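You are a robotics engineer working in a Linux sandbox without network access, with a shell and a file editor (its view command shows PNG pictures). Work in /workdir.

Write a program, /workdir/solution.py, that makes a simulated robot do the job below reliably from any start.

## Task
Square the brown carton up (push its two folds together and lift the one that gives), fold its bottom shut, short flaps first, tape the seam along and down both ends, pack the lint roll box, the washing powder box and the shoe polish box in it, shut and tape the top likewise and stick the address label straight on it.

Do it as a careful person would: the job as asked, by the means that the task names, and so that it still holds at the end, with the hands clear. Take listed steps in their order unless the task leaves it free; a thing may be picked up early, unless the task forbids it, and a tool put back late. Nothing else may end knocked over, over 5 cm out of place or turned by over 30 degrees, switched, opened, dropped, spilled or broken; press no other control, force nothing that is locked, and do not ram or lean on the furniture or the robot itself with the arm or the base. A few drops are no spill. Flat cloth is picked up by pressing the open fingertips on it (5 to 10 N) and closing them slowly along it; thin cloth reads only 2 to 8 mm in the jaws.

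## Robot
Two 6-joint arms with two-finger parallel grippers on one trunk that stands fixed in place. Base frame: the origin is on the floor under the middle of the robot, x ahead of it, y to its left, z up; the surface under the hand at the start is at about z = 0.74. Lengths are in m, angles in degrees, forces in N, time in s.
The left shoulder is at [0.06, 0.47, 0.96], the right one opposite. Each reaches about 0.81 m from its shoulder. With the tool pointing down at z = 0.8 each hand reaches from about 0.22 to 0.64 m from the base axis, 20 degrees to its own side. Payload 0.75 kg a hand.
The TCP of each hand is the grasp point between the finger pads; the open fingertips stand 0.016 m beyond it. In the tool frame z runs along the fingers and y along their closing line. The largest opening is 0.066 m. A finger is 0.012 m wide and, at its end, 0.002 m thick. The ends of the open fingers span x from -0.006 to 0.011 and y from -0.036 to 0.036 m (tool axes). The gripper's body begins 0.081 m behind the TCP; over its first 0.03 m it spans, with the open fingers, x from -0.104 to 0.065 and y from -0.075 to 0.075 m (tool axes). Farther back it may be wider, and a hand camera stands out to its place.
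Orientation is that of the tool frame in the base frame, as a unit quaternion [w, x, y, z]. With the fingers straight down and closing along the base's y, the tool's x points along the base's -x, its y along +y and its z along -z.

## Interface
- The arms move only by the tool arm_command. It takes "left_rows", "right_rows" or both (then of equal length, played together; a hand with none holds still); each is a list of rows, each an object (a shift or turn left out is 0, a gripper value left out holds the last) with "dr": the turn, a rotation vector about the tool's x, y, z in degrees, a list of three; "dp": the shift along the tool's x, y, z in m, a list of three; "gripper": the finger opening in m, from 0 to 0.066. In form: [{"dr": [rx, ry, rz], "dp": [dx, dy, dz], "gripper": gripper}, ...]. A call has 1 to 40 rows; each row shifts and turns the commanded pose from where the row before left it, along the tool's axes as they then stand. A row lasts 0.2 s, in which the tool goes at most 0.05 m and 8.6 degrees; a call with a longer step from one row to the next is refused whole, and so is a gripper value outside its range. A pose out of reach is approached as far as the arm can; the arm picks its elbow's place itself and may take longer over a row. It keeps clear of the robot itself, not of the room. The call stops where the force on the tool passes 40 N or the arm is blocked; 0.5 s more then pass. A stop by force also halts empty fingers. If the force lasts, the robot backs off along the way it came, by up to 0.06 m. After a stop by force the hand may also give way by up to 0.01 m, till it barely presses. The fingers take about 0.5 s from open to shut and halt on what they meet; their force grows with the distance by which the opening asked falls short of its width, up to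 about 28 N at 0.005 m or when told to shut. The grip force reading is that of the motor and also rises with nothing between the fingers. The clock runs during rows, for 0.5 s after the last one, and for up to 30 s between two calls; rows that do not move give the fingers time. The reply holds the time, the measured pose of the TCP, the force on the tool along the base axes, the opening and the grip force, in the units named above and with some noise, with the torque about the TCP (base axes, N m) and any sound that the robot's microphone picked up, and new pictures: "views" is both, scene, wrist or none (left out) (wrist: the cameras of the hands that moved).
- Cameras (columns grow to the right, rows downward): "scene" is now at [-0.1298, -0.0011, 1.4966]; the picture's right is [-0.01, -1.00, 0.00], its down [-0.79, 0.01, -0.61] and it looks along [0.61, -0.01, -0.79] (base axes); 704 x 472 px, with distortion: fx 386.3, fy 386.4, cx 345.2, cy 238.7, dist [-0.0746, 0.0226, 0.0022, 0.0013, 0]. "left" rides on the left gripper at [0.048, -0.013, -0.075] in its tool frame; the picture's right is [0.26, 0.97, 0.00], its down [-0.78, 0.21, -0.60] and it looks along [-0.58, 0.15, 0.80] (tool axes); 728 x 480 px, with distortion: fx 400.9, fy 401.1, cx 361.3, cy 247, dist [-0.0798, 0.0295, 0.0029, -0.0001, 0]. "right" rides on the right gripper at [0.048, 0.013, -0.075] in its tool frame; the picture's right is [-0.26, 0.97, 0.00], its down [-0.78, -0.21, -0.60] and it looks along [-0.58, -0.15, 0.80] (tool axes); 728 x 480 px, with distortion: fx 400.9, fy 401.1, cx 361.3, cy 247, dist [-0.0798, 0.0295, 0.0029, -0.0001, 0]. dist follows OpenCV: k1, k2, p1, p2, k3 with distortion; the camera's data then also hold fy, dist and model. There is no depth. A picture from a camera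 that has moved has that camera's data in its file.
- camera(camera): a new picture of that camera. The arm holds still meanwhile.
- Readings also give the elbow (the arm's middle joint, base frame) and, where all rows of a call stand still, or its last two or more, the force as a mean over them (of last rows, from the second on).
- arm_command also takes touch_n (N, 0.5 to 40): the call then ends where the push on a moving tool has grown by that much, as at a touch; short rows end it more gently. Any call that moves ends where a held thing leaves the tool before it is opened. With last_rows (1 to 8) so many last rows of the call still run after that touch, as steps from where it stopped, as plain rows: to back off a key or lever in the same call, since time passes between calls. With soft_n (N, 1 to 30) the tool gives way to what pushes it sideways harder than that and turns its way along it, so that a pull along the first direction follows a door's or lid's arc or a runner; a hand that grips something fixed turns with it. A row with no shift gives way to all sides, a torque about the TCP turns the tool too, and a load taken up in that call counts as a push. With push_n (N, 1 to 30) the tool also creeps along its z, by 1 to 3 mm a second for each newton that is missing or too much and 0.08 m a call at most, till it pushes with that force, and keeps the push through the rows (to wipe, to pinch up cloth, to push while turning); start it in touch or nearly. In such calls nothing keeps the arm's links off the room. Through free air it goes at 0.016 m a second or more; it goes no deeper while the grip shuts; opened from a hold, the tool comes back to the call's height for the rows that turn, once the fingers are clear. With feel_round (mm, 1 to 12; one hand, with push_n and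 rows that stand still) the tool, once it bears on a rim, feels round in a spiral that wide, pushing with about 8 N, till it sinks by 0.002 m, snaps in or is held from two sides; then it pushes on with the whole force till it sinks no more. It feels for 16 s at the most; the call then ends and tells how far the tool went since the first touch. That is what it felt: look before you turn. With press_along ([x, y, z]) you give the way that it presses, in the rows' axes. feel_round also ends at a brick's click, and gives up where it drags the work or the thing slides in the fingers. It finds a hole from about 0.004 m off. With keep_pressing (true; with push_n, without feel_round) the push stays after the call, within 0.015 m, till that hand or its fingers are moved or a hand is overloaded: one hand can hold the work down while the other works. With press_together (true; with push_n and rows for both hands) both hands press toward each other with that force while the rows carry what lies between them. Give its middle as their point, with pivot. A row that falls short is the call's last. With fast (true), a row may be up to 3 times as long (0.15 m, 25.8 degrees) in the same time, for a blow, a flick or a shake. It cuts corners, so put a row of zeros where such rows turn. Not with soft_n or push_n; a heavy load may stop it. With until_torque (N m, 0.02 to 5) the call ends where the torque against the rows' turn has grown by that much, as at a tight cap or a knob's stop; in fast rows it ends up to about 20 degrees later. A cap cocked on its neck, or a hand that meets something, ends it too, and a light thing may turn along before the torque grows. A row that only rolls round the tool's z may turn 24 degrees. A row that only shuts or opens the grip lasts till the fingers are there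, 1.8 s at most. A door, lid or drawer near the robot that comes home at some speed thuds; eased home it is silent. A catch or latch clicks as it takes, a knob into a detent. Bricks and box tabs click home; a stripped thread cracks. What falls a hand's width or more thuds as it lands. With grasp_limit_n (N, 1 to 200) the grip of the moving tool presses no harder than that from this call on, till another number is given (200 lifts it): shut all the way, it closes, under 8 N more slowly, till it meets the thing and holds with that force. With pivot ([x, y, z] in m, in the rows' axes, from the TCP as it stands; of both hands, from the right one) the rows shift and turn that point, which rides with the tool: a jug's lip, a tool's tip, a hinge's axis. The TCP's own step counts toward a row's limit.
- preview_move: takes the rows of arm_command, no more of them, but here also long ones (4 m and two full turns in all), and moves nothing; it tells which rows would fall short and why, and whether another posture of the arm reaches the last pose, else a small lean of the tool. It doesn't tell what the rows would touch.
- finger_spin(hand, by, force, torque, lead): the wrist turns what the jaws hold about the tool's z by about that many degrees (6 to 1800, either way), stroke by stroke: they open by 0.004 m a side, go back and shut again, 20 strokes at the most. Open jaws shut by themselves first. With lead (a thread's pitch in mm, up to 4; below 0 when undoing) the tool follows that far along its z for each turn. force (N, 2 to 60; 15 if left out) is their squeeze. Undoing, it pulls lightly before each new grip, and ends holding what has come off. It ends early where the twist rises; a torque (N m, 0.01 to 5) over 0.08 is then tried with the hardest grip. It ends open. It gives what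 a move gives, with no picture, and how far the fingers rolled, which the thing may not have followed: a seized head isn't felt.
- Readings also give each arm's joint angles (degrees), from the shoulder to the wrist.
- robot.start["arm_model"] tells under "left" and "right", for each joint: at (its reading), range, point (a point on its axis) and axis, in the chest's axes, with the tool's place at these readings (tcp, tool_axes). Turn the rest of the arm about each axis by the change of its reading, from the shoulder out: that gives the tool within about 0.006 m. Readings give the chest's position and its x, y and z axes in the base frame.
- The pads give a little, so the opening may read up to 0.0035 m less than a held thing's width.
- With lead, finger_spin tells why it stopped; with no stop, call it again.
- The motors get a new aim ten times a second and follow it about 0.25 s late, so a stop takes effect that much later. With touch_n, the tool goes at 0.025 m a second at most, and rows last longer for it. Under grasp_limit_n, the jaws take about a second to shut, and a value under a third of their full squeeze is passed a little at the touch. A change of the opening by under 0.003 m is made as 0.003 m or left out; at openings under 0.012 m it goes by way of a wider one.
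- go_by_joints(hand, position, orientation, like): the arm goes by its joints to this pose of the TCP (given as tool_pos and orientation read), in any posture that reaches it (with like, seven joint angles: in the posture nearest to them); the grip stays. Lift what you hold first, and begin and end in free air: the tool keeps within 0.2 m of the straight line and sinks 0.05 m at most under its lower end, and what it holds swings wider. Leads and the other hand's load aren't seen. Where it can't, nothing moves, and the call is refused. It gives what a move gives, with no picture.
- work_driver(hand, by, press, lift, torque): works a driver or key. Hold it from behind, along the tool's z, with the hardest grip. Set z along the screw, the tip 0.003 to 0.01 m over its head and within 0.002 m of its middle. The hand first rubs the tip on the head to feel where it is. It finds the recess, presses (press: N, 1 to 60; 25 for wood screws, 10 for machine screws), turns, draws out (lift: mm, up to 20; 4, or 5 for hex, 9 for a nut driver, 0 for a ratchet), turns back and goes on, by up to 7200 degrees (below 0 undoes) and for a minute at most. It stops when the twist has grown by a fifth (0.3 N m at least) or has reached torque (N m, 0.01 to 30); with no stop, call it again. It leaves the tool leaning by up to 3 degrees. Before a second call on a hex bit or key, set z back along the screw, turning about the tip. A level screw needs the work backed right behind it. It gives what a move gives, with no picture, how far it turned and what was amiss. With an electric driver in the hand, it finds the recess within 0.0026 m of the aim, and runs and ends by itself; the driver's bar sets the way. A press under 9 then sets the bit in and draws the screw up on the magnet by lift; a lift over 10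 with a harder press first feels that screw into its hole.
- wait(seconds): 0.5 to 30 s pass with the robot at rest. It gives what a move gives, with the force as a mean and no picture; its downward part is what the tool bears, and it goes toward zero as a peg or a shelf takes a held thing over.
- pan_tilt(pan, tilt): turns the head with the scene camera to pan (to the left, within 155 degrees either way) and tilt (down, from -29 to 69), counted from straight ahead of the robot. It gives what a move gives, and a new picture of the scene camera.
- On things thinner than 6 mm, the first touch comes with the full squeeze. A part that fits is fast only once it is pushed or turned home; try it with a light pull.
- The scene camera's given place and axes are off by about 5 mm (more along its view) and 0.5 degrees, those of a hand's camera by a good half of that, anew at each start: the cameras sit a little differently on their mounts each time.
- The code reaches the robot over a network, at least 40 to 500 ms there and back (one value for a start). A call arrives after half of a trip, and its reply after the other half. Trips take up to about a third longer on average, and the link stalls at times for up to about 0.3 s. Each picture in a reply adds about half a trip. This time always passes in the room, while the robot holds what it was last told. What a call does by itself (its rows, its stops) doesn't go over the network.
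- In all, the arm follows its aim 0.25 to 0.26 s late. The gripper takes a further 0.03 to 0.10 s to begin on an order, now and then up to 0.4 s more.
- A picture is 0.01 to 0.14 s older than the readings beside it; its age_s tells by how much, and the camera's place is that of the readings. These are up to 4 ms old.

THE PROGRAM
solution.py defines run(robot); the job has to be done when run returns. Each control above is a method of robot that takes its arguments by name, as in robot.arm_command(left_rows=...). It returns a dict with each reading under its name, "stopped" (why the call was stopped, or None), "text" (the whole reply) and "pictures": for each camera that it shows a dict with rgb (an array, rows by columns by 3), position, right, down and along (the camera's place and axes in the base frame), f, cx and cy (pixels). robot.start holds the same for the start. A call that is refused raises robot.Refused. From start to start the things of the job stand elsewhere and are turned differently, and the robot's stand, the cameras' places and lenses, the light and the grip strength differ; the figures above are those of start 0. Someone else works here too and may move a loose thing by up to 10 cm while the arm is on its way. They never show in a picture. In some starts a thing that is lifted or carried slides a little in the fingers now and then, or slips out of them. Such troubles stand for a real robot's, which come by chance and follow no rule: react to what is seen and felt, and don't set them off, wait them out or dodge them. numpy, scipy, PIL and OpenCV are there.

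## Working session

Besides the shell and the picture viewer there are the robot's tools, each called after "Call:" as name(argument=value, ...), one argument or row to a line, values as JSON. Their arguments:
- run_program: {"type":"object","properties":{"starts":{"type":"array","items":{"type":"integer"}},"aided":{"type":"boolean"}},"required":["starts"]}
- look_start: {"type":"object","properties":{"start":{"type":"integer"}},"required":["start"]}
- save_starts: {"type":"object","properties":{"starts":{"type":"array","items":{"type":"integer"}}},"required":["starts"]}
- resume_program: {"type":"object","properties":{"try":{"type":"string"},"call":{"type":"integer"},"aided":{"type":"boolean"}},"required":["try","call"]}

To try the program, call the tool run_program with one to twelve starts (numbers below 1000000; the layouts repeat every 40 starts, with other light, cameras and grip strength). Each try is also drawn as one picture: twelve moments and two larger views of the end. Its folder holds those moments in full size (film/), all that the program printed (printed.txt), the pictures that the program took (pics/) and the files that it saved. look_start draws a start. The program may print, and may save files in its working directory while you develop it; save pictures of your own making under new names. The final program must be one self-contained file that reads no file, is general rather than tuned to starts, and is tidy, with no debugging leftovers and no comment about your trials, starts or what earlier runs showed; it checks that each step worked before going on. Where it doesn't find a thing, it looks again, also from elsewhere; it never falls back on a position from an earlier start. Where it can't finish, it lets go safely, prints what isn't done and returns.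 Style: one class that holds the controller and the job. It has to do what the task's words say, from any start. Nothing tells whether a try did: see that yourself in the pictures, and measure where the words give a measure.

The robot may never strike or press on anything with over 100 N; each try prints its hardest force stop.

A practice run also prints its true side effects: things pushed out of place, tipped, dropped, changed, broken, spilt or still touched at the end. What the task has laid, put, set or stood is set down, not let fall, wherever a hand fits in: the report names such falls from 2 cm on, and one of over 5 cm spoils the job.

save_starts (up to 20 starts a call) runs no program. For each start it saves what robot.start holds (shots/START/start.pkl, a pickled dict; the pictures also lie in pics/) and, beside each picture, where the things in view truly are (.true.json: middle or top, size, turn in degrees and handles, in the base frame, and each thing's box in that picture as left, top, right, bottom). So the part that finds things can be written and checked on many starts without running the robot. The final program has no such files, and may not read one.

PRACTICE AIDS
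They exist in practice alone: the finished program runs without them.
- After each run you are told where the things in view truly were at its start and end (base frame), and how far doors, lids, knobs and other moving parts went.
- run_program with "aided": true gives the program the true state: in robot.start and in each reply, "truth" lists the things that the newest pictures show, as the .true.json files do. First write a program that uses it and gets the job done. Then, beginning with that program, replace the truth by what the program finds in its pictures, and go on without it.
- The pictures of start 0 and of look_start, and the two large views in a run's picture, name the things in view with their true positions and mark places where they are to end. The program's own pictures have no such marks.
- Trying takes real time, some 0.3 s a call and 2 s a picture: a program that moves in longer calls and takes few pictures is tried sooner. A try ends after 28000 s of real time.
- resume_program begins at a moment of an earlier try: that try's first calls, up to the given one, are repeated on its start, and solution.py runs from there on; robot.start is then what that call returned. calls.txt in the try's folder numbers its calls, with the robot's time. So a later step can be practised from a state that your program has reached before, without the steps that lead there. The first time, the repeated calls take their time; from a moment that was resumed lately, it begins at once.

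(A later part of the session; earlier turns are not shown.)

```bash
cd /workdir && cat src/j_pack.py; cat dev/dry.py dev/dd.py
```

```text
    # Turning the carton over. A fingertip holds on card only end on, or else slanting across its closing line.

    def at_ends(self, place, height, force=0.0, gap=0.0, roll=None):
        """Waypoints that hold the carton by its end walls. Given a roll, the right fingers are open to turn it."""
        centre, along = vec(*place[:2], TABLE + height), heading(place[2])
        if roll is None:
            left, right = slanting(-along, 50), slanting(along, -25)
        else:
            left, right = slanting(-along, 8, 78), turn(along, 25 - roll) @ frame(along - 0.14 * cos(roll) * Z, x=Z)
        return {hand: at(centre - SIDE[hand] * along * (LONG + gap), axes, TIP, SIDE[hand] * along * force)
                for hand, axes in zip(HANDS, (left, right))}

    def turning(self, start, goal):
        """The stages in which the hands take the carton off its top flaps and set it on its bottom."""
        low, high = 0.072, 2 * WALL + FLAP - 0.072
        return ([self.at_ends(start, high + lift, force, gap, 0)
                 for lift, force, gap in ((0.04, 0, 0.025), (0, 0, 0.012), (0, 0, 0), (0, SQUEEZE, 0), (0.025, SQUEEZE, 0))]
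                + [self.at_ends(goal, 0.02 + SHORT * sin(roll) + max(high * cos(roll), -low * cos(roll)), SQUEEZE, 0, roll)
                   for roll in (15, 35, 60, 120, 150, 180)]
                + [self.at_ends(goal, low + lift, force, gap, 180)
                   for lift, force, gap in ((0, SQUEEZE, 0), (0, 0, 0), (0, 0, 0.015), (0.05, 0, 0.03))])

    def turning_place(self):
        fixed = self.blocks_of("gun", "label")

        def merit(place):
            hands = np.concatenate([placed(hand_spheres(OPEN), stage[hand]) for stage in self.turning(place, place) for hand in HANDS])
            room = min(clearance(fixed, [on_table(place, (2 * LONG, 0.24, 0.1))]), *(gap_to(hands, box) for box in fixed))
            return min(room, 0.022) - np.linalg.norm((place - PACKING) * (0.06, 0.06, 0.0003))

        for place in sorted((PACKING + (0, y, yaw) for y in np.linspace(-0.09, 0.06, 11) for yaw in range(-12, 19, 6)), key=merit)[::-1]:
            if all(self.trace(hand, path) for hand, path in self.each_hand(self.turning(place, place)).items()):
                return place
        raise Failed("there is no room to turn the carton over")

    def packing_place(self):
        def merit(place):
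            room = clearance(self.blocks_of("gun", "label"), [on_table(place, (2 * LONG, 2 * SHORT, 0.1))])
            return min(room, 0.015) - np.linalg.norm((place - PACKING) * (0.1, 0.25, 0.0003))

        return max((PACKING + (x, y, yaw) for x in (0, -0.015, -0.03) for y in np.linspace(0, -0.05, 6) for yaw in (0, 8, 15)), key=merit)

    def each_hand(self, stages):
        return {hand: [stage[hand] for stage in stages] for hand in HANDS}

    def lift_across(self, goal):
        """Carries the shut carton to a goal between both hands."""
        height = self.height - TABLE + 0.02

        def stages():
            half = (0.04, 0, 0.03), (0, 0, 0.012), (0, 0, 0), (0, SQUEEZE, 0), (0.012, SQUEEZE, 0)
            return [self.at_ends(place, height + lift, force, gap) for place, order in ((self.carton, half), (goal, half[::-1]))
                    for lift, force, gap in order]

        self.get_ready(lambda: self.each_hand(stages()), 0)
        self.together(*stages()[:2])
        self.settle(*HANDS, within=0.004)
        self.together(*stages()[2:6], step=0.008, angle=4); self.peek()
        self.together(*stages()[6:], step=0.008); self.peek()
        self.carton[:3] = goal
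        self.enclose()

    def fetch_boxes(self, place):
        """Takes away the boxes that would hinder turning the carton at a place, or be out of reach while it is packed."""
        zones = [on_table(self.packing_place(), (0.24, 0.225, 0.18), (0, -0.028)), on_table(place, (0.24, 0.27, 0.01)),
                 on_table(place, (0.21, 0.17, 0.01), (-0.215, -0.01))]
        for _ in range(8):
            names = [name for name in GOODS if clearance(self.blocks_of(name), zones) < 0.002 or
                     self.things[name][1] > -0.08 and not self.box_grips(name, self.things[name], LEANS, 0.006, zones)]
            if not self.move_a_box(names, zones, handy=True):
                break
        self.clear(zones)

    def turn_over(self):
        goal = self.turning_place()
        self.fetch_boxes(goal); self.mark("fetched")
        self.lift_across(goal); self.mark("across")
        self.get_ready(lambda: self.each_hand(self.turning(self.carton, goal)), 0, OPEN)
        stages = self.turning(self.carton, goal)
        self.together(*stages[:2])
        self.settle(*HANDS)
        self.together(*stages[2:5], step=0.006); self.peek()
        self.together(*stages[5:8], step=0.01, angle=5); self.peek()
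        self.together(*stages[8:11], step=0.01, angle=5); self.peek()
        self.together(*stages[11:], step=0.006); self.peek()
        self.stand(goal, 90)
        self.find_carton()
        if np.any(np.abs(self.carton[:3] - self.packing_place()) > (0.012, 0.01, 5)):
            self.carry_carton(self.packing_place())
            self.let_go("right", 0.05)

    def bend_left_flap(self, start, angle):
        """Bends the far long flap out of the hand's way or back up, while the left hand holds the carton."""
        def plan():
            axes = sloping(heading(self.carton[2] - 5), 60 if angle < start else 42)
            hold = at(self.on_flap(RIGHT, 0, 0.03, 0.02), sloping(heading(self.carton[2] + 180), 78), NONE)
            path = []
            for share, via in zip(np.linspace(0.3, 1, 6), np.linspace(start, angle, 6)):
                force = share * self.on_flap(LEFT, via, 0, clear=1) - share * self.on_flap(LEFT, via, 0)
                path.append(at(self.on_flap(LEFT, via, 0.058, 0.01, -0.003), axes, TIP, 8 * force) if angle < start else
                            at(self.on_flap(LEFT, via, FLAP, -0.01, 0.006), axes, NONE, -2.3 * force))
            first = shifted(path[0], 0.015 * np.sign(start - angle) * self.rim()[2])
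            last = shifted(path[-2], 0.015 * np.sign(start - angle) * self.rim()[2] + 0.07 * Z)
            return {"left": [shifted(hold, 0.09 * Z), hold, *(loaded(hold, -waypoint[2][:3] * (1, 1, 0) - 4 * Z) for waypoint in path), hold],
                    "right": [shifted(first, 0.05 * Z), first, *path, last]}

        paths = self.get_ready(plan, 0.045, 0)
        self.pinch("left", paths["left"][:2])
        self.go("right", *paths["right"][:2])
        self.settle("right")
        self.move({hand: path[2:-1] for hand, path in paths.items()}, step=0.006, hold=1); self.peek()
        if angle > start:
            self.settle("right", within=0.003, rounds=2); self.peek()
        self.move({hand: path[-1:] for hand, path in paths.items()}, step=0.008); self.peek()
        self.let_go("left", 0.045, 0.09 * Z)
        self.carton[4 + LEFT] = -46 if angle < start else -8
        self.enclose()
        self.find_carton()

    # Packing. The boxes go in crosswise, side by side from the near end on, which leaves the far flap room to swing.

    def stowing(self, name, grip, stages):
        """Waypoints that hold a box at places along the carton, lifted over its floor and tilted toward its near end."""
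        middle, along, right = self.rim()
        yaw, path = self.carton[2] + 90 * np.sign(grip[1][0, 0]), []
        for slot, lift, tilt in stages:
            centre = vec(*(middle + along * slot - right * min(0.017, 0.066 - GOODS[name][1][0] / 2))[:2], TABLE + FLOOR + lift)
            place, axes, _ = self.holding((*centre[:2], yaw), grip, FLOOR + lift)
            edge, swing = centre - np.sign(tilt) * along * GOODS[name][1][1] / 2, turn(-right, tilt)
            path.append(at(edge + swing @ (place - edge), swing @ axes, NONE))
        return path

    def way_in(self, name, hand, grip):
        """The waypoints from over the carton to the first free slot (five of them) and out again."""
        slot = LONG - 0.004 - sum(GOODS[other][1][1] + 0.011 for other in GOODS if other not in self.things) - GOODS[name][1][1] / 2
        entry = min(slot - 0.018, 0.02)
        first, last = np.interp((entry, slot), (-0.085, -0.02, 0.02, 0.085), (-27, 0, 0, 27))
        return self.stowing(name, grip, [(0, 0.19, 16 * SIDE[hand]), (entry, 0.08, first), (entry, 0.02, first), (slot, 0.005, last),
                                         (slot, -0.003, last), (slot - 0.035 * sin(last), 0.035, last), (0, 0.08, 0), (0, 0.18, 16 * SIDE[hand])])

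    def packed_at(self, name, view):
        """Where along the carton a box lies in it, if it does."""
        (colour, size), (middle, along, right) = GOODS[name], self.rim()
        walls = carton_model(self.height, self.lower)(self.carton)[0]
        fits = [fit([view], box_model(size + FLOOR * Z), (*(middle + along * slot - right * 0.015)[:2], self.carton[2] - 90),
                    (0.015, 0.015, 10), colour, walls) for slot in np.linspace(-0.08, 0.08, 9)]
        place = best_fit(fits, 0.2)
        log("packed", place, max(f[1] for f in fits))
        return None if place is None else (place[:2] - middle[:2]) @ along[:2]

    def pack_box(self, name, hand, grip):
        if self.take_box(name, hand, grip, [self.holding(self.things[name], grip, lift) for lift in (0.06, 0)]):
            self.shift(hand, 0.06 * Z); self.mark("held")
            path = self.get_ready(lambda: {hand: self.way_in(name, hand, grip)}, None)[hand]
            if self.width(hand) > 0.03:
                self.go(hand, *path[:2], step=0.012)
                self.settle(hand)
                self.go(hand, *path[2:4], step=0.008, angle=3)
                self.go(hand, loaded(path[4], -3.5 * Z), step=0.003, hold=1); self.peek(name)
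                self.let_go(hand, self.width(hand) + 0.009, NONE)
                self.go(hand, *path[5:7], step=0.008, angle=4)
                inside = self.packed_at(name, self.look(hand)) is not None; self.say(name)
                self.go(hand, path[7])
                if inside:
                    del self.things[name]
                    return self.rest(hand)
            self.let_go(hand, away=NONE)
        self.rest(hand)
        self.locate(name)

    def pack(self):
        for _ in range(18):
            waiting = [name for name in GOODS if name in self.things]
            if not waiting:
                return
            ready = [(name, *grip) for name in waiting for grip in self.box_grips(name, self.things[name], PACKING_LEANS)]
            if ready:
                self.pack_box(*ready[0])
            elif not self.move_a_box(waiting, [], handy=True):
                break
            self.mark("pack")
        raise Failed("the boxes can't be packed")

    def close_ranks(self):
        """Pushes the box that went in last against the others."""
        def plan():
            middle, along, right = self.rim()
            point = vec(*(middle - right * 0.014)[:2], TABLE + 0.031)
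            return {"left": [at(point + along * s + z * Z, turn(-right, tilt) @ sloping(-right, 80)) for s, z, tilt in (
                (-0.06, 0.17, -20), (-0.082, 0.09, -27), (-0.086, 0, -28), (-0.04, 0, -10), (-0.055, 0.01, -18), (-0.06, 0.17, -20))]}

        path = self.get_ready(plan, 0)["left"]
        self.go("left", *path[:2])
        self.settle("left")
        self.go("left", *path[2:4], step=0.008, angle=3, hold=1); self.peek(*GOODS)
        self.go("left", *path[4:], step=0.012)
"""dry run of the whole job on ideal arms: dry.py seed layouts"""
from lay2 import *
import time,traceback,inspect
from multiprocessing import Pool
job.log=lambda *a:None
class R:
    start=pickle.load(open('/workdir/shots/0/start.pkl','rb'))
    class Refused(Exception): pass
job.fit=lambda v,m,g,*a,**k:(np.array(g,float),g[-1])
class Dry(Packer):
    def __init__(s,L,seed):
        s.o=[]; s.q={h:REST.copy() for h in HANDS}; s.rng=np.random.default_rng(seed); s.hits={}; s.leads=0
        super().__init__(R); s.aim_joints=s.q
        for a,p in L.items(): s.note(a,p)
    def nop(s,*a,**k): return True
    peek=peek_gun=mark=say=gun_truth=check=skip=stage=look=survey=settle=calibrate=measure_gun=locate=nop
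    def joints(s,h): return s.q[h]
    def call(s,*a,**k): return {'stopped':None,'text':''}
    def play(s,poses,grip,**k): s.opening.update(grip); s.heard.append('rip'); return True
    def width(s,h):
        f=inspect.currentframe().f_back
        return GOODS[f.f_locals['name']][1][1] if 'name' in f.f_locals else .022
    def command(s,h,q,load):
        f=inspect.currentframe().f_back.f_back; names=[]
        while f: names.append(f.f_code.co_name); f=f.f_back
        if 'travel' not in names:
            w=next(n for n in names if n not in ('move','go','shift','together','set_grip','let_go','pinch','roll','press','lift_off','<listcomp>'))
            if w not in ('slide','take_box','carry_box','take_gun','take_label','put_gun_back'):
                b=s.spheres(h,q); G={k.split()[0]:9 for k in s.obstacles}
                for k,x in s.obstacles.items(): G[k.split()[0]]=min(G[k.split()[0]],gap_to(b[:-2],x))
                G['arm']=gap_between(b,s.spheres(OTHER[h],s.q[OTHER[h]]))+.008+('together' in names)
                for k,g in G.items():
                    if g<0 and k not in('carton','flat'): s.hits[w,h[0],k]=min(s.hits.get((w,h[0],k),0),round(g*1000))
        return super().command(h,q,load)
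    def refine(s,name,*c): s.note(name,s.things[name]+s.rng.normal(size=3)*(.002,.002,1)); return True
    def tube_stayed(s,within,search=False):
        if search: s.things['tube']=s.things['tube']+s.rng.normal(size=4)*(.005,.008,2,4)-(0,0,0,7)
        s.obstacles["carton"]=on_table(s.things["tube"],(.24,.25,.157)); return True
    def carton_stayed(s,*a): s.carton[:3]+=s.rng.normal(size=3)*(.002,.002,.5); return True
    def find_carton(s):
        s.rest(*HANDS); s.carton[:3]+=s.rng.normal(size=3)*(.005,.005,1); s.enclose()
        g=clearance(s.blocks_of('gun','label'),[on_table(s.carton,(2*LONG,2*SHORT,.1))])
        if g<-.003: s.o.append(f'OVERLAP{g*1000:.0f}')
    def fit_carton(s,*a,**k): return s.carton.copy(),s.carton[6]
    def tape_share(s,*a): return 1
    def roller_lead(s):
        f=inspect.currentframe().f_back; L=f.f_locals
        if f.f_code.co_name=='tape_near_end': return vec(0,0,-.01 if 'sink' in L else -.007)
        return s.rim()[1]*.02*('z' in L)
    def packed_at(s,*a): return 0
    def label_slip(s,*a): s.held['left']=np.zeros((0,4)); return s.rng.normal(size=3)*(.003,.003,2)
    def label_on_carton(s): return s.label_place()
    def carry_box(s,b,*a): s.o.append('c'+b[0]); super().carry_box(b,*a)
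    def slide(s,b,*a): s.o.append('s'+b[0]); super().slide(b,*a)
    def pack_box(s,b,h,g): s.o.append('P'+b[0]+h[0]); super().pack_box(b,h,g)
    def trace_back(s): s.o.append('FAIL '+str(sys.exc_info()[1])+' '+'<'.join(f.name for f in traceback.extract_tb(sys.exc_info()[2])[:0:-1])); s.withdraw=s.nop
def one(n):
    t=time.time(); d=Dry(layout(n),n+1000*int(sys.argv[1])); job.print=d.nop
    try: d.work()
    except Exception: d.o.append(traceback.format_exc()[-400:])
    r=f"{n}: {' '.join(d.o)} "+' '.join(f"[{'.'.join(k)}{g}]" for k,g in d.hits.items() if g<-1); print(r,flush=True)
if __name__=='__main__': Pool(2).map(one,[int(a) for a in sys.argv[2:]] or range(40),1)
from dry import *
from off import why,best
job.log=lambda *a:None
def failed(n,seed=0):
    d=Dry(layout(n),n+1000*seed); job.print=d.nop; d.work(); return d
```

```bash
cd /workdir && tail -20 src/a_head.py; head -30 src/d_ctrl.py; cat src/c_things.py src/e_look.py; cat dev/har.py
```

```text
def gap_between(a, b):
    return (np.linalg.norm(a[:, None, :3] - b[None, :, :3], axis=2) - a[:, 3:] - b[:, 3]).min()


def hand_spheres(opening):
    """The fingers (first ten rows), rail, cameras and wrist as spheres in the tool's axes."""
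    finger = ((0.0025, 0.001, 0.010, 0.005), (0.002, 0.002, -0.004, 0.009), (0, 0.004, -0.02, 0.014),
              (0, 0.006, -0.04, 0.02), (0, 0.008, -0.062, 0.025))
    return np.array([(x, s * (opening / 2 + y), z, r) for x, y, z, r in finger for s in (-1, 1)]
                    + [(x, y, -0.097, 0.017) for x in (-0.012, 0.012) for y in np.linspace(-0.06, 0.06, 5)]
                    + [(0.046, -0.01, -0.094, 0.018), (0.046, 0.01, -0.094, 0.018), (-0.055, 0, -0.12, 0.028),
                       (-0.086, 0, -0.118, 0.028), (0, 0, -0.135, 0.04), (0, 0, -0.17, 0.035), (0, 0, -0.2, 0.04)])


def placed(spheres, pose):
    return np.c_[pose[0] + spheres[:, :3] @ pose[1].T, spheres[:, 3]]


def rod(a, b, radius, count):
    return np.c_[np.linspace(a, b, count), np.full(count, radius)]


class Packer:
    """The controller of the two arms, and the job."""

    def __init__(self, robot):
        self.robot, self.reading, self.heard = robot, robot.start, []
        self.error = {camera: np.zeros(12) for camera in HANDS + ("scene",)}
        self.opening = {hand: OPEN for hand in HANDS}
        self.held = {hand: np.zeros((0, 4)) for hand in HANDS}
        self.payload = {hand: (0.0, NONE) for hand in HANDS}
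        self.aim, self.aim_joints, self.sent, self.trim, self.drag = {}, {}, {}, {}, {}
        self.obstacles = {"platform": block((-0.117, 0, 0.79), 0, (0.6, 1.3, 0.086)),
                          "leaflets": block((0.96, 0, 0.85), 0, (0.4, 2, 0.3)),
                          "other work": block((0.6, 0.7, 0.78), 0, (0.56, 0.6, 0.1)),
                          "head": block((-0.25, 0, 1.3), 0, (0.3, 0.16, 0.9))}
        self.wood, self.things, self.way_back = {}, {}, {}
        self.carton = self.height = self.lower = self.gun = None
        for hand in HANDS:
            self.adopt(hand)

    # Readings

    def call(self, control, **arguments):
        reply = getattr(self.robot, control)(**arguments)
        if "left_tool_pos" in reply:
            self.reading = reply
        self.heard += [line for line in reply["text"].split("\n") if line.startswith("heard")]
        return reply



# The things: sizes in m. The gun's axes are x toward its nose, y to the side that trails, z toward its hub.
GOODS = {"lint roll box": ("green", vec(0.105, 0.047, 0.047)), "washing powder box": ("blue", vec(0.085, 0.052, 0.04)),
         "shoe polish box": ("red", vec(0.08, 0.045, 0.036))}
LONG, SHORT, WALL, FLAP, FLOOR = 0.1135, 0.0785, 0.051, 0.075, 0.007
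NEAR, FAR, RIGHT, LEFT = range(4)
SQUEEZE, LEANS, PACKING_LEANS = 6, (10, 25, -10, 33, 40, -25, 48, 55, -40), (10, 20)
FLAT = vec(0.372, 0.25)
LABEL, LABEL_HEIGHT = vec(0.114, 0.076), 0.075
ROLL, ROLLER, HANDLE = vec(0.0325, 0.01, 0.001), vec(0.141, -0.051, 0.001), vec(-0.091, -0.017, 0.002)
GRIP, ROLLER_RADIUS, ON_TOP, TAIL = vec(-0.07, -0.018, -0.001), 0.0125, 0.0115, -0.052
GUN_SPHERES = np.r_[[(*(ROLL + 0.03 * heading(a)), 0.027) for a in range(0, 360, 45)],
                    rod(ROLLER - 0.018 * Z, ROLLER + 0.018 * Z, 0.014, 3), rod((-0.15, -0.017, 0), (0.11, -0.03, 0), 0.016, 8)]
SHAPES = {"gun": (((0.13, 0.024, 0.044), HANDLE), ((0.106, 0.06, 0.06), ROLL), ((0.06, 0.106, 0.06), ROLL),
                  ((0.085, 0.085, 0.06), ROLL), ((0.08, 0.06, 0.056), (0.115, -0.035))),
          "label": (((0.145, 0.12, 0.076), (0.0145, 0)),), "flat": (((*FLAT, 0.011), NONE),),
          **{name: ((size, NONE),) for name, (_, size) in GOODS.items()}}

# Where both arms reach the carton best: x, y and the heading of its seam, for standing it up, shutting and packing it.
STANDING, PACKING = vec(0.34, -0.08, 95), vec(0.335, 0.0, 90)
SHUTTING = np.linspace((0.39, -0.14, 136), (0.385, -0.08, 141.5), 7)


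def blocks(name, place):
    return [on_table(place, size, offset) for size, offset in SHAPES[name]]


def box_model(size):
    def model(p):
        faces = cuboid(vec(p[0], p[1], TABLE + size[2] / 2), turn(Z, p[2]), size / 2)
        return faces, rims(faces)
    return model


def flat_model(p):
    """The flat carton from above: p is its middle and the heading toward its left fold."""
    along, across, centre = heading(p[2]), heading(p[2] - 90), vec(p[0], p[1], TABLE + 0.011)
    faces = [quad(centre + along * s + across * t, along * length, across * width)
             for s, length in ((0.111, 0.075), (-0.075, 0.111)) for t, width in ((-0.088, 0.037), (0, 0.051), (0.088, 0.037))]
    return faces, rims(faces)


def tube_model(p):
    """The opened carton on its side: p is the middle of its lower wall, its heading and the angle at its left fold."""
    along, across = heading(p[2]), heading(p[2] - 90)
    long, short = along * 0.112, (Z * sin(p[3]) - along * cos(p[3])) * 0.0765
    centre = vec(p[0], p[1], TABLE + 0.003) + short
    faces = [quad(centre + s * out + across * t, side, across * width) for out, side in ((short, long), (long, short))
             for s in (-1, 1) for t, width in ((-0.088, 0.037), (0, 0.051), (0.088, 0.037))]
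    return faces, rims(faces)


def hanging_label(tip, yaw):
    """The label in the fingertips: p is its slip along and across, its turn and its droop."""
    def model(p):
        along, across = heading(yaw + p[2]), heading(yaw + p[2] + 90)
        start, faces = tip + turn(Z, yaw) @ vec(p[0], p[1], 0) - 0.017 * (along - 0.2 * Z), []
        for share in (0.15, 0.75, 1, 1.05):
            half = (along * cos(12 + share * p[3]) - Z * sin(12 + share * p[3])) * LABEL[0] / 8
            faces.append(quad(start + half, half, across * LABEL[1] / 2))
            start = start + 2 * half
        edges = rims(faces)
        middles = edges.mean(1)
        return faces, edges[(np.linalg.norm(middles[:, None] - middles, axis=2) < 1e-6).sum(1) == 1]
    return model


def label_model(p, height=LABEL_HEIGHT):
    """The label lying flat: p is its middle and the heading from its free end to its other."""
    face = quad(vec(p[0], p[1], TABLE + height), heading(p[2]) * LABEL[0] / 2, heading(p[2] + 90) * LABEL[1] / 2)
    return [face], rims([face])


def gun_shape(origin, axes):
    top, bottom = disc(ROLL + 0.0235 * Z, np.eye(3), 0.053), disc(ROLL - 0.0235 * Z, np.eye(3), 0.053)
    handle = cuboid(HANDLE, np.eye(3), (0.063, 0.0105, 0.013))
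    tape = [np.array([a - 0.0235 * Z, b - 0.0235 * Z, b + 0.0235 * Z, a + 0.0235 * Z])
            for a, b in ((vec(0.076, 0.04, 0.001), vec(0.124, -0.059, 0.001)),
                         (vec(0.124, -0.059, 0.001), ROLLER + vec(0.008, -0.012, 0)))]
    faces = [top, bottom] + handle + tape + [np.array([top[i - 1], top[i], bottom[i], bottom[i - 1]]) for i in range(16)]
    edges = np.r_[rims([top, bottom, disc(ROLL + 0.0235 * Z, np.eye(3), 0.037)] + handle),
                  [face[pair] for face in tape for pair in ([0, 1], [2, 3])]]
    return [origin + face @ axes.T for face in faces], origin + edges @ axes.T


def gun_model(p):
    return gun_shape(vec(p[0], p[1], TABLE + 0.029), turn(Z, p[2]))


def gun_in_hand(p):
    """The gun's origin and axes in the tool's: p is its swing, lean and twist in the jaws and its slip along x and z."""
    axes = (turn(Z, p[1]) @ turn(X, p[2]) @ turn(Y, p[0] - 90) @ DOWN @ turn(Z, 180)).T
    return -axes @ (GRIP + vec(p[3], 0, p[4])), axes


def carton_faces(centre, along, across, up, upper, lower):
    """The walls and flaps. Flap angles go by side: ahead along, back along, ahead across, back across."""
    faces = []
    for k, (out, edge, hinge) in enumerate(((along * LONG, across * SHORT, WALL - 0.003),
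                                            (-along * LONG, across * SHORT, WALL - 0.003),
                                            (across * SHORT, along * LONG, WALL), (-across * SHORT, along * LONG, WALL))):
        inward = unit(np.cross(up, edge))
        inward *= -np.sign(inward @ out)
        faces.append(quad(centre + out, edge, up * hinge))
        for way, angle in ((up, upper[k]), (-up, lower[k])):
            flap = (way * cos(angle) + inward * sin(angle)) * (FLAP + 0.003 * sin(angle)**2) / 2
            faces.append(quad(centre + out + way * hinge + flap, edge * (0.96 if k < 2 else 0.995), flap))
    return faces


def carton_model(height, lower):
    """The standing carton: p is its middle, heading, skew and the angles of its upper flaps."""
    def model(p):
        faces = carton_faces(vec(p[0], p[1], height), heading(p[2]), heading(p[2] + 90 + p[3]), Z, p[4:], [lower] * 4)
        return faces, rims(faces)
    return model


MODELS = {"gun": (gun_model, "gun", 0.2), "label": (label_model, "white", 0.3), "flat": (flat_model, "card", 0.12),
          **{name: (box_model(size), colour, 0.35) for name, (colour, size) in GOODS.items()}}

    # Looking

    def look(self, camera="scene", head=(0, 55)):
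        view = corrected(self.shoot(camera, head if camera == "scene" else None), self.error[camera])
        view["colour"] = log_colour(view["rgb"]) - self.wood[camera]
        return view

    def find_flat(self, view):
        guesses = candidates(view, "card", TABLE + 0.01, FLAT, np.arange(45, 136, 5))
        return best_fit([fit([view], flat_model, guess, (0.02, 0.02, 6), "card") for guess in guesses], 0.12)

    def find_box(self, view, name):
        """A box on the table: its middle and the heading of its long side."""
        (colour, size), fits = GOODS[name], []
        for x, y, _ in candidates(view, colour, TABLE + size[2] / 2, size + 0.01, np.arange(0, 180, 15), 4):
            if clearance([on_table((x, y, 0), (0.01, 0.01, 0.01))], self.blocks_of("gun")) > 0.005:
                rough = [fit([view], box_model(size), (x, y, yaw), (0.012, 0.012, 14), colour, scales=(1, 0.4, 0.15))
                         for yaw in range(0, 180, 20)]
                fits.append(fit([view], box_model(size), best_fit(rough, -1), (0.005, 0.005, 8), colour))
        return best_fit(fits, 0.2)

    def find_label(self, view):
        fits = []
        for guess in candidates(view, "white", TABLE + LABEL_HEIGHT, LABEL, np.arange(-60, 61, 10), 6):
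            place, quality = fit([view], label_model, guess, (0.015, 0.015, 12), "white")
            feeder = np.array([vec(*place[:2], TABLE + LABEL_HEIGHT) + turn(Z, place[2]) @ vec(x, y, 0)
                               for x in (0, 0.03, 0.06) for y in (-0.048, 0.048)])
            if sample(likeness(view, "dark"), project(view, feeder)).mean() > 0.5:
                fits.append((place, quality))
        return best_fit(fits, 0.3)

    def find_gun(self, view):
        hubs = candidates(view, "red", TABLE + 0.053, (0.064, 0.064), [0], 4)
        rough = [fit([view], gun_model, (*(hub - turn(Z, yaw) @ ROLL)[:2], yaw), (0.01, 0.01, 10), "gun", scales=(1, 0.4))
                 for hub in hubs for yaw in range(-45, 61, 15)]
        guess = best_fit(rough, 0.1)
        return None if guess is None else best_fit([fit([view], gun_model, guess, (0.005, 0.005, 4), "gun")], 0.2)

    def blocks_of(self, *names):
        return [box for key, box in self.obstacles.items() if key.startswith(names)]

    def note(self, name, place):
        self.things[name] = place
        self.obstacles.update({f"{name} {k}": box for k, box in enumerate(blocks(name, place))})

    def forget(self, name):
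        self.obstacles = {key: box for key, box in self.obstacles.items() if not key.startswith(name)}

    def views(self):
        """Pictures of the table, from ever more places."""
        yield self.look()
        self.rest(*HANDS)
        for head in ((0, 55), (20, 48), (-20, 48)):
            yield self.look(head=head)
        for hand in HANDS:
            for q in SURVEY[[7, 4, 1]]:
                self.travel(hand, q)
                yield self.look(hand)
            self.rest(hand)

    def locate(self, *names):
        """Finds things on the table afresh."""
        missing = list(names)
        for view in self.views():
            for name in list(missing):
                place = self.find_box(view, name) if name in GOODS else getattr(self, "find_" + name)(view)
                if place is not None and in_sight(view, np.concatenate(MODELS[name][0](place)[0])).mean() > 0.6:
                    self.note(name, place)
                    missing.remove(name)
            if not missing:
                return
        raise Failed("not found: " + ", ".join(missing))

    def refine(self, name, *cameras):
        """Measures a thing from close by; false if it is no longer where it was."""
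        model, colour, least = MODELS[name]
        place, quality = fit([self.look(camera) for camera in cameras], model, self.things[name], (0.012, 0.012, 10), colour)
        log("refine", name, place, place - self.things[name], quality)
        if quality > least:
            self.note(name, place)
        return quality > least
import sys,pickle,re,glob,traceback,os,time
sys.path.insert(0,'/workdir/dev')
import job
from job import *
np.set_printoptions(precision=3,suppress=True,linewidth=220)
_f=[]
def log(*a):
    if not _f: _f.append(open('log.txt','w'))
    _f[0].write(' '.join(str(x) for x in a)+'\n'); _f[0].flush()
job.log=log; job.print=log
class Dev(Packer):
    verbose=0; n=0; done=0; until=10; spy=1
    def __init__(s,robot,resume=None):
        s.truth={}; s.lags=[]; s.marks={}; s.kept=[]
        super().__init__(robot)
        if resume:
            s.marks=pickle.load(open(f'/workdir/runs/{resume[0]}/marks.pkl','rb')); st=pickle.loads(s.marks[resume[1]]); s.__dict__.update(st); s.marks={k:v for k,v in s.marks.items() if k<=resume[1]}
            if 'left_tool_pos' in robot.start: assert np.abs(np.subtract(robot.start['right_tool_pos'],s.reading['right_tool_pos'])).max()<.003,'resume mismatch'
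    def mark(s,name=''):
        st={k:v for k,v in s.__dict__.items() if k not in ('robot','marks','verbose','lags','kept','until','spy')}; st['reading']={k:v for k,v in s.reading.items() if k!='pictures'}
        s.marks[s.n]=pickle.dumps(st); pickle.dump(s.marks,open('marks.pkl','wb')); log(f'== mark {s.n} {name} t={s.reading["time"]:.0f}')
    def call(s,control,**a):
        try: r=super().call(control,**a)
        except s.robot.Refused as e: log('REFUSED',control,e); raise
        s.n+=1
        if r.get('pictures'):
            for t in r.get('truth') or []:
                s.truth[t['name'].replace('brown carton ','')]=t
                if t['name'].endswith('wall') and 'now' in t and 'left wall' in s.truth: s.truth['left wall']={**s.truth['left wall'],'now':180-t['now'] if 'back' in t['name'] else t['now']}
        x=[l for l in r['text'].split('\n') if l and not re.match(r'(time|left_|right_|chest|head pan|(left|right) joints allow|stops so|picture)',l)]
        x=[l[:150] for l in x if control in ('arm_command','wait') or r['stopped']]
        if control=='arm_command':
            for h in HANDS:
                if h+'_rows' in a: s.lags.append((h,s.aim_joints[h],s.aim_joints[h]-s.joints(h),s.drag[h],s.trim[h],s.aim[h][2]))
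        if x or (s.verbose and control=='arm_command'): log(f'#{s.n}',*[s.brief(h) for h in HANDS if h+'_rows' in a],*x)
        return r
    def brief(s,h):
        return f"{h[0]} {s.point(h)} e{((s.aim[h][0]-s.pose(h)[0])*1000).round().astype(int)} F{np.round(s.reading[h+'_force']).astype(int)} w{s.width(h):.3f} q{s.joints(h).round().astype(int)}"
    def shoot(s,camera,head=None):
        v=super().shoot(camera,head); s.kept.append((s.n,{**v,'rgb':cv2.imencode('.png',v['rgb'])[1]},dict(s.truth),dict(s.error),pickle.dumps((s.carton,s.things,s.wood)))); return v
    def say(s,*names):
        o=[]
        for n,t in s.truth.items():
            if 'now' in t and (n=='left wall' or 'flap' in n and abs(t['now'])>1.5): o.append(''.join(w[0] if i!=1 or w=='wall' else w[0].upper() for i,w in enumerate(n.replace('back','Kback').split()[:2]))+f"={t['now']:.0f}")
            elif n in ('brown carton',)+names: o.append(f"{n.split()[-1]}:{t.get('centre',t.get('top'))} y{t['yaw']:.0f} t{t.get('tilt')}")
        log(f'#{s.n} T',' '.join(sorted(o)))
    def check(s):
        o=[]
        for n,p in s.things.items():
            t=s.truth.get({'gun':'red tape gun','label':'address label','flat':'inside'}.get(n,n))
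            if not t or not s.blocks_of(n): continue
            c=vec(*t['top'][:2],0)+turn(Z,t['yaw'])@vec(.075,.045,0) if n=='flat' else t['centre']
            o.append(f"{n[:4]} {(p[0]-c[0])*1000:.0f},{(p[1]-c[1])*1000:.0f},{wrap(p[2]-t['yaw']-90*(n not in('flat','gun')),180):.0f}")
        log('err',*o)
    def gun_truth(s):
        g=s.truth['red tape gun']; p,R,_=s.pose('right'); v=R.T@(np.array(g['centre'])-g['handles'][0]); o=R.T@(np.array(g['centre'])-p)
        sw=np.degrees(np.arctan2(v[0],v[2])); ln=np.degrees(np.arcsin(v[1]/np.linalg.norm(v)))+10.25
        A=gun_in_hand((sw,ln,0,0,0))[1]; rol=p+R@(o+A@ROLLER); c=s.truth['brown carton']; a=heading(c['yaw']+180); a=a*np.sign(a@heading(s.carton[2])); r=np.cross(Z,a)
        m=np.array(c['centre']); m=m-r*.076*np.sign((m-s.rim()[0])@r); m[2]=s.rim()[0][2]
        log(f'#{s.n} T gun sw {sw:.1f} play {ln:.1f} grip',(-A.T@o-GRIP).round(3),'roller s,t,z',vec((rol-m)@a,(rol-m)@r,(rol-m)[2]),f'lean {np.degrees(np.arcsin((R@A)[:,0]@a)):.0f}','C',m[:2],c['yaw'],c.get('tilt'),f"w{s.width('right')}",'e',((s.aim['right'][0]-p)*1000).round().astype(int))
    def peek_gun(s):
        if s.spy: s.shoot('scene'); s.gun_truth()
    def skip(s,l): del l[s.until:]; del l[:s.done]
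    def stage(s): s.done+=1; s.mark(f'STAGE{s.done}')
    def trace_back(s): log(' < '.join(f.name for f in traceback.extract_tb(sys.exc_info()[2])[::-1])); s.peek(*GOODS,'address label','red tape gun'); s.mark('FAILED')
    def peek(s,*names,head=None):
        if s.spy: s.shoot('scene',head); s.say(*names)
def go(robot,f,resume=None):
    d=Dev(robot,resume)
    try: f(d)
    except BaseException: log(''.join(traceback.format_exc().splitlines(True)[-7:]))
    pickle.dump(d.kept,open('kept.pkl','wb')); pickle.dump(d.lags,open('lags.pkl','wb'))
```

```bash
cd /workdir && cat src/g_square.py src/h_flaps.py
```

```text
    # Squaring the carton up

    def shutting_place(self):
        room = [clearance(self.blocks_of("gun", "label"), [on_table(place, (2 * LONG, 2 * SHORT, 0.1)),
                                                           on_table(place, (0.36, 0.07, 0.1))]) for place in SHUTTING]
        return SHUTTING[np.minimum(room, 0.035).argmax()]

    def at_folds(self, place, gap=0.0, lift=0.0, angle=0.0, push=0.0):
        """Waypoints with a fingertip at each fold of the carton, which opens by an angle round its flat place."""
        along, fold = heading(place[2]), 0.15 * (Z * sin(angle) + heading(place[2]) * (1 - cos(angle)))
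        middle = vec(*place[:2], TABLE + lift) - along * 0.085 * (angle / 90)**2
        thrust = push * unit(FLAT[0] * along - fold)
        return {hand: at(middle - SIDE[hand] * along * (FLAT[0] / 2 + gap) + rise,
                         frame(SIDE[hand] * along * sin(lean) - Z * cos(lean), y=along), FOLD_TIP[hand], SIDE[hand] * thrust)
                for hand, lean, rise in (("left", 10 + 0.35 * angle, (0.002 + 0.0001 * angle) * Z), ("right", 6, fold + 0.008 * Z))}

    def squaring_zones(self, place):
        """The parts of the table that are needed to bring the flat carton to a place, square it there and stand it up."""
        shutting = self.shutting_place()
        return ([blocks("flat", via)[0] for via in np.linspace(self.things["flat"], place, 5)[1:]]
                + [on_table(place, (0.45, 0.06, 0.1)), on_table((STANDING + shutting) / 2, (0.26, 0.2, 0.1))])

    def squaring_place(self, bother):
        """The place to square the carton at: clear of the gun, the feeder and most boxes, and worth the bother of sliding it."""
        start, fixed, choices = self.things["flat"], self.blocks_of("gun", "label"), []
        least = min(0.008, clearance(fixed, blocks("flat", start)))
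        grid = itertools.product(np.arange(0.34, 0.43, 0.02), np.arange(-0.18, 0.03, 0.015), range(78, 126, 6))
        for place in [start, *np.array(list(grid))]:
            zones = self.squaring_zones(place)
            if place[0] > 0.332 and footprint(zones[3])[:, 0].min() > 0.19 and clearance(fixed, zones[3:]) > 0:
                in_the_way = sum(clearance(self.blocks_of(name), zones) < 0.002 for name in GOODS)
                choices.append((in_the_way + max(0, 2 - clearance(fixed, zones[3:]) / 0.01) + abs(place[2] - 100) / 100
                                + max(0, least - clearance(fixed, zones)) / 0.003 + abs(place[1] + 0.08) * 3
                                + bother * (place is not start), tuple(place)))
        for _, place in sorted(choices):
            stages = [self.at_folds(place, 0.012, 0.012, angle) for angle in (0, 45, 90)]
            if all(self.workable(hand, [stage[hand] for stage in stages], ignore=["flat", *GOODS], opening=FOLD_OPENING[hand])
                   for hand in HANDS) and self.workable("right", self.standing_path(vec(*(place - 0.04 * heading(place[2])), 80))):
                return vec(*place)
        raise Failed("there is no room to square the carton")

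    def make_room(self):
        """Clears the boxes away and slides the flat carton to where it can be squared."""
        for bother in (0.4, 0.8, 1.5, 3, 9):
            place, shutting = self.squaring_place(bother), self.shutting_place()
            self.clear(self.squaring_zones(place) + [on_table(place, (0.1, 0.07, 0.1), (0.22, 0)),
                                                     on_table(shutting, (0.26, 0.19, 0.1)), on_table(shutting, (0.38, 0.08, 0.1))])
            if np.all(np.abs(place - self.things["flat"]) < (0.008, 0.008, 3)):
                return
            self.slide("flat", place)
        raise Failed("the flat carton doesn't get to a free place")

    def open_up(self, push):
        """Pushes the folds together and lifts the right one; false if the carton stays flat.

        Only a push on the upper layer opens it, so the right hand's inner finger rests on top as a depth gauge."""
        before = self.things["flat"]
        for hand in HANDS:
            self.approach(hand, [self.at_folds(before, 0.01, lift, angle)[hand] for lift, angle in ((0.07, 0), (0.01, 0), (0.01, 90))],
                          FOLD_OPENING[hand])
        if not self.refine("flat", "scene", *HANDS) or np.linalg.norm(self.things["flat"][:2] - before[:2]) > 0.012:
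            return False
        place = self.things["flat"]
        self.move({hand: [low] for hand, low in self.at_folds(place, 0.008, 0.01).items()})
        self.settle(*HANDS, within=0.0015)
        self.move({hand: [loaded(low, -2 * Z)] for hand, low in self.at_folds(place, 0.008, -0.004).items()}, step=0.005, hold=2)
        lifts = {hand: self.pose(hand)[0][2] - low[0][2] for hand, low in self.at_folds(place).items()}
        lifts["left"] += 0.002
        log("lifts", lifts)

        def fold(stages, down=0.0, step=0.005):
            self.move({hand: [loaded(self.at_folds(place, 0, lifts[hand], *stage)[hand], -down * Z * (hand == "right"))
                              for stage in stages] for hand in HANDS}, step=step, hold=1)

        fold([(0, 3)], 2)
        fold([(0, push)], 2)
        fold([(6, push), (12, push), (20, 12), (30, 7)])
        view, tube = self.look(), place + heading(place[2]) * 0.066
        opened, flat = (fit([view], tube_model, (*tube, angle), (0.01, 0.01, 3, 3), "card")[1] for angle in (31, 4))
        span = np.linalg.norm(self.point("left", FOLD_TIP["left"]) - self.point("right", FOLD_TIP["right"]))
        log("span", span, opened, flat); self.say()
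        if opened < flat:
            fold([(2, 6)])
            self.move({hand: [self.at_folds(place, 0.012, lift)[hand] for lift in (0.005, 0.08)] for hand in HANDS})
            return False
        fold([(angle, 4) for angle in range(40, 91, 10)], step=0.008)
        self.things["tube"] = vec(*(place - heading(place[2]) * 0.01), 90)
        return True

    def tube_stayed(self, within, search=False):
        """Measures the opened carton on its side; false if it isn't seen within that distance of where it was."""
        before = self.things["tube"]
        place, quality = fit_card(self.look(), tube_model, before, (0.02, 0.02, 8, 15), search)
        log("tube", place, quality); self.say()
        stayed = quality > 0.17 and np.all(np.abs(place - before)[:3] < vec(1, 1, 500) * within)
        if stayed:
            self.things["tube"] = place
        self.obstacles["carton"] = on_table(self.things["tube"], (0.24, 0.25, 0.157))
        return stayed

    def overbend(self, angle):
        """Presses on the opened carton and carries its top past square and back, so that the creases stay square."""
        tube = self.things["tube"]
        along = heading(tube[2])
        axes = frame(along * sin(6) - Z * cos(6), y=along)

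        def top(lean, force, inward=0.018):
            return at(vec(*tube[:2], TABLE + 0.005) + along * (inward - 0.097) + 0.152 * (Z * sin(lean) - along * cos(lean)),
                      axes, force=force)

        self.go("right", top(tube[3], -2 * Z, 0), top(tube[3], -8 * Z, 0), step=0.006, angle=3)
        self.go("right", top(tube[3], -8 * Z), grip=0.004, hold=2)
        self.go("left", shifted(self.aim["left"], 0.01 * along + 0.01 * Z), shifted(self.aim["left"], 0.03 * along + 0.1 * Z),
                shifted(self.aim["left"], 0.14 * along + 0.16 * Z))
        self.go("right", *(top(lean, along - 13 * Z) for lean in np.linspace(tube[3], angle, 6)), step=0.008, hold=1)
        self.go("right", *(top(lean, NONE) for lean in np.linspace(angle, 95, 5)), shifted(top(95, NONE), 0.05 * Z), step=0.008)

    def square_up(self):
        for push in (18, 18, 22, 22, 25):
            self.make_room()
            if self.open_up(push):
                break
            self.rest(*HANDS)
            self.locate("flat", *GOODS)
        else:
            raise Failed("the carton stays flat")
        self.forget("flat")
        self.tube_stayed(0.04)
        self.overbend(128)
        self.rest(*HANDS)
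        if not self.tube_stayed(0.2, search=True) or abs(self.things["tube"][3] - 90) > 18:
            raise Failed("the carton doesn't stay square")

    def standing_path(self, tube):
        """The right hand's waypoints that lift the carton by its upper bottom flap and stand it on its top flaps."""
        along, ahead = heading(tube[2]), heading(tube[2] - 90)
        first = vec(*tube[:2], TABLE + 0.003) + 0.153 * (Z * sin(tube[3]) - along * cos(tube[3])) - 0.104 * ahead
        last = vec(*STANDING[:2], 0) + SHORT * heading(STANDING[2] - 100)

        def hold(point, yaw, pitch):
            return at(point, turn(Z, yaw - 90) @ turn(Y, pitch) @ frame(X, x=-Y), NONE)

        path = [hold(first - 0.07 * ahead + 0.03 * Z, tube[2], 35), hold(first, tube[2], 35)]
        for share, pitch, z in ((0.06, 50, 0.23), (0.23, 70, 0.28), (0.5, 88, 0.285), (0.9, 100, 0.26), (1, 98, 0.236),
                                (1, 92, 0.229), (1, 85, 0.285)):
            point = first + (last - first) * share
            path.append(hold(vec(*point[:2], TABLE + z), tube[2] + (STANDING[2] - tube[2]) * share, pitch))
        return path

    def stand_up(self):
        for _ in range(4):
            self.approach("right", self.standing_path(self.things["tube"]), OPEN)
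            if self.tube_stayed(0.015):
                path = self.standing_path(self.things["tube"])
                self.pinch("right", path[:2])
                if self.width("right") > 0.001 and self.go("right", *path[2:-1], step=0.012, angle=4, hold=1):
                    self.set_grip("right", 0.05)
                    self.go("right", path[-1])
                    break
                self.let_go("right", away=0.03 * Z - 0.05 * self.aim["right"][1][:, 2])
            self.rest("right")
            if not self.tube_stayed(0.2, search=True):
                break
        self.stand(STANDING, 0)
        self.carton[3] = -12
        self.find_carton()

    # The standing carton. Its sides are the near and far end and the right and left long side.

    def stand(self, place, lower):
        """Notes where the carton stands with its upper flaps open; lower is the angle of the flaps beneath."""
        self.carton, self.lower = np.r_[place[:3], np.zeros(5)], lower
        self.height = TABLE + WALL + (0.001 if lower else FLAP)
        self.enclose()

    def enclose(self):
        axes = turn(Z, self.carton[2])
        points = np.concatenate(carton_model(self.height, self.lower)(self.carton)[0]) @ axes
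        self.obstacles["carton"] = block(axes @ (points.min(0) + points.max(0)) / 2, self.carton[2], np.ptp(points, 0))

    def fit_carton(self, view, search=False):
        spread = 0.02, 0.02, 10, 2 if self.lower else 12, 8, 8, 8, 8
        place, quality = fit_card(view, carton_model(self.height, self.lower), self.carton, spread, search)
        return np.r_[place[:4], self.carton[4:]], quality

    def carton_stayed(self, within=0.012):
        """Measures the carton past the arms; false if it is no longer where it was."""
        place, quality = self.fit_carton(self.look())
        log("stayed", place, quality); self.say()
        stayed = quality > 0.15 and np.all(np.abs(place - self.carton)[:3] < vec(1, 1, 500) * within)
        if stayed:
            self.carton = place
        return stayed

    def find_carton(self):
        """Measures the carton with the arms out of the way, and searches for it if need be."""
        self.rest(*HANDS)
        for view in self.views():
            place, quality = self.fit_carton(view, search=True)
            log("carton", place, quality); self.say()
            if quality > 0.18:
                self.carton = place
                return self.enclose()
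        raise Failed("the carton is lost from sight")

    def get_ready(self, plan, *openings):
        """Takes hands to the start of the paths that plan gives, and again if the carton has been moved meanwhile."""
        for _ in range(3):
            for (hand, path), opening in zip(plan().items(), itertools.cycle(openings)):
                self.approach(hand, path, opening)
            if self.carton_stayed():
                return plan()
            self.find_carton()
        raise Failed("the carton doesn't stay in its place")

    def rim(self):
        """The middle of the carton's upper face and the ways from there to its near end and to its right side."""
        return vec(*self.carton[:2], self.height + WALL + 0.001), heading(self.carton[2]), heading(self.carton[2] + 90 + self.carton[3])

    def together(self, *stages, **options):
        return self.move({hand: [stage[hand] for stage in stages] for hand in HANDS}, **options)

    def at_short_flaps(self, place, lift=0.0):
        """Waypoints that pinch both upright short flaps; the place is the carton's x, y, heading and skew."""
        centre, along = vec(*place[:2], self.height + WALL + 0.05 + lift), heading(place[2])
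        normal, right = heading(place[2] + place[3]), heading(place[2] + place[3] + 90)
        return {"left": at(centre + along * (LONG - 0.002) + normal * 0.012, frame(-normal * sin(18) - Z * cos(18), x=right), NONE),
                "right": at(centre - along * (LONG - 0.002), frame(-right * sin(12) - Z * cos(12), x=right), NONE)}

    def pinch(self, hand, path):
        self.go(hand, *path)
        self.settle(hand)
        self.set_grip(hand, 0)
        log("pinch", self.width(hand))

    def carry_carton(self, goal):
        """Carries the open carton to a goal by its short flaps and sets it square; the right hand keeps its hold."""
        def plan():
            return self.each_hand([self.at_short_flaps(*stage) for stage in ((self.carton, 0.06), (self.carton,), (place,), (place, 0.06))])

        place = vec(*goal, 0 if self.lower else 2)
        for _ in range(3):
            for hand, path in reversed(self.get_ready(plan, 0.05).items()):
                self.pinch(hand, path[:2])
            stages = self.at_short_flaps(self.carton, 0.006), self.at_short_flaps(place, 0.006), self.at_short_flaps(place)
            if min(map(self.width, HANDS)) > 0.001 and self.together(*stages, step=0.008, angle=3, hold=1):
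                self.carton[:4] = place; self.peek()
                self.let_go("left", 0.05)
                return self.enclose()
            span = self.point("left") - self.point("right")
            self.carton[:3] = *(self.point("right") + span / 2)[:2], azimuth(span)
            self.enclose()
            for hand in HANDS:
                self.let_go(hand, 0.05)
            self.find_carton()
        raise Failed("the carton slips from the fingers")

    def on_flap(self, side, angle, radius, offset=0.0, clear=0.0):
        """A point over a flap's outside, at a radius from its hinge; the offset goes to the left side or the near end."""
        middle, along, right = self.rim()
        out = (along, -along, right, -right)[side]
        hinge = middle + (out * (LONG - 0.002) - right * offset - 0.004 * Z if side < 2 else out * (SHORT - 0.002) + along * offset - 0.001 * Z)
        return hinge + radius * (Z * cos(angle) - out * sin(angle)) + clear * (out * cos(angle) + Z * sin(angle))

    def folding(self, flap):
        """Waypoints that fold a flap in. The finger's side bears down on its edge, so the carton doesn't slide."""
        way, offset, end = ((180, 0.01, 62), (-40, 0.04, 85), (-80, -0.01, 88), (130, 0.03, 80))[flap]
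        way, start = heading(self.carton[2] + way), np.clip(self.carton[4 + flap], -25, 45)
        path = [at(self.on_flap(flap, angle, FLAP, offset), sloping(way, np.interp(angle, (-25, 0, 20, 60, 88), (-22, 0, 3, 18, 36))),
                   vec(0.014, 0, -0.004), -(3, 4.5)[flap > 1] / sin(max(angle, 35)) * Z) for angle in np.linspace(start, end, 7)]
        return [shifted(path[0], 0.04 * Z), shifted(path[0], 0.012 * Z), shifted(path[0], NONE), *path]

    def fold(self, hand, flap):
        """Creases a flap, which then springs half way back."""
        self.approach(hand, self.folding(flap), 0)
        self.carton_stayed(0.03)
        path = self.folding(flap)
        self.go(hand, *path[:2])
        self.settle(hand)
        self.go(hand, *path[2:6], step=0.006); self.peek()
        self.go(hand, *path[6:], step=0.006, hold=1); self.peek()
        self.go(hand, *(shifted(path[-k], lift * Z) for k, lift in ((2, -0.005), (3, 0), (4, 0.005), (4, 0.03))), step=0.01); self.peek()
        self.carton[4 + flap] = 27 if flap == NEAR else 42

    def lift_off(self, hand, height=0.07):
        back = -unit(self.aim[hand][1][:, 2] * (1, 1, 0))
        self.go(hand, shifted(self.aim[hand], 0.02 * Z + 0.003 * back), shifted(self.aim[hand], height * Z + 0.03 * back), step=0.012)

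    def pressing(self, flap, axes, tip, radius, offset, end, force):
        """Waypoints on which a fingertip presses a creased flap down to an angle."""
        path = [at(self.on_flap(flap, angle, radius, offset, 0.002), axes, tip, -force * np.interp(angle, (50, 90), (0, 1)) * Z)
                for angle in np.linspace(self.carton[4 + flap], end, 6)]
        return [shifted(path[0], 0.055 * Z), *path]

    def press(self, hand, path):
        """Presses flaps down along a path, and makes sure that they went."""
        if not self.go(hand, *path, step=0.008, hold=1) or self.pose(hand)[0][2] > path[-1][0][2] + 0.018:
            raise Failed("a flap doesn't go down")
        log("press", (self.pose(hand)[0] - path[-1][0]) * 1000)

    def hold_down(self, hand, flap):
        """Keeps the near or the right flap shut with the fingertips."""
        self.carton_stayed(0.03)
        way, pitch, *press = (180, 35, 0.042, 0.03, 100, 6) if flap == NEAR else (-65, 58, 0.05, -0.035, 90, 11)
        path = self.pressing(flap, sloping(heading(self.carton[2] + way), pitch), vec(0.011, 0, 0.016), *press)
        self.go(hand, path[0])
        self.settle(hand)
        self.press(hand, path[1:]); self.peek()
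        self.carton[4 + flap] = press[2]

    def crease_far_flap(self):
        """Pinches the far flap against its wall, so that it stays in."""
        def plan():
            middle, along, right = self.rim()
            axes = frame(-right * sin(12) - Z * cos(12), x=right)
            inner = vec(0.0025, np.sign(axes[:, 1] @ along) * 0.034, 0.015)
            return self.pressing(FAR, axes, inner, 0.05, 0.005, 135, 4) + [at(self.on_flap(FAR, 180, 0.042, 0.005), axes)]

        self.approach("right", plan(), OPEN)
        self.carton_stayed(0.03)
        path = plan()
        self.go("right", path[0])
        self.settle("right")
        self.press("right", path[1:]); self.peek()
        self.set_grip("right", 0, 10); self.peek()
        self.set_grip("right", OPEN)
        self.go("right", *(shifted(waypoint, NONE) for waypoint in path[-2::-1]), step=0.012); self.peek()
        self.carton[4 + FAR] = 98

    def straddling(self):
        """Waypoints that press the left flap shut too, with a fingertip of the left hand on each long flap."""
        middle, along, right = self.rim()
        holds = [at(middle + 0.065 * along, sloping(heading(self.carton[2] + way), pitch), vec(0.011, 0, 0.016), -17 * Z)
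                 for way, pitch in ((185, 58), (195, 58), (195, 35))]
        return self.easiest("left", [[shifted(hold, z * Z - t * right) for z, t in ((0.09, 0.014), (0.04, 0.014), (0.02, 0.004), (0, 0))]
                                     + [hold] for hold in holds])

    def fold_flaps(self):
        """Folds the upper flaps in, the short ones first; the left hand ends holding them shut."""
        self.fold("left", NEAR)
        self.hold_down("left", NEAR)
        self.let_go("right", away=0.055 * Z)
        self.fold("right", FAR)
        self.crease_far_flap(); self.mark("far")
        self.fold("right", RIGHT)
        self.hold_down("right", RIGHT)
        self.lift_off("left", 0.11); self.mark("right")
        self.fold("left", LEFT)
        self.hold_shut()
        self.lift_off("right")

    def hold_shut(self):
        self.approach("left", self.straddling(), OPEN)
        self.carton_stayed(0.03)
        path = self.straddling()
        self.go("left", path[0])
        self.settle("left")
        self.press("left", path[1:]); self.peek()
        self.set_grip("left", 0.045); self.peek()
        self.carton[4:] = 90
        self.enclose()
```

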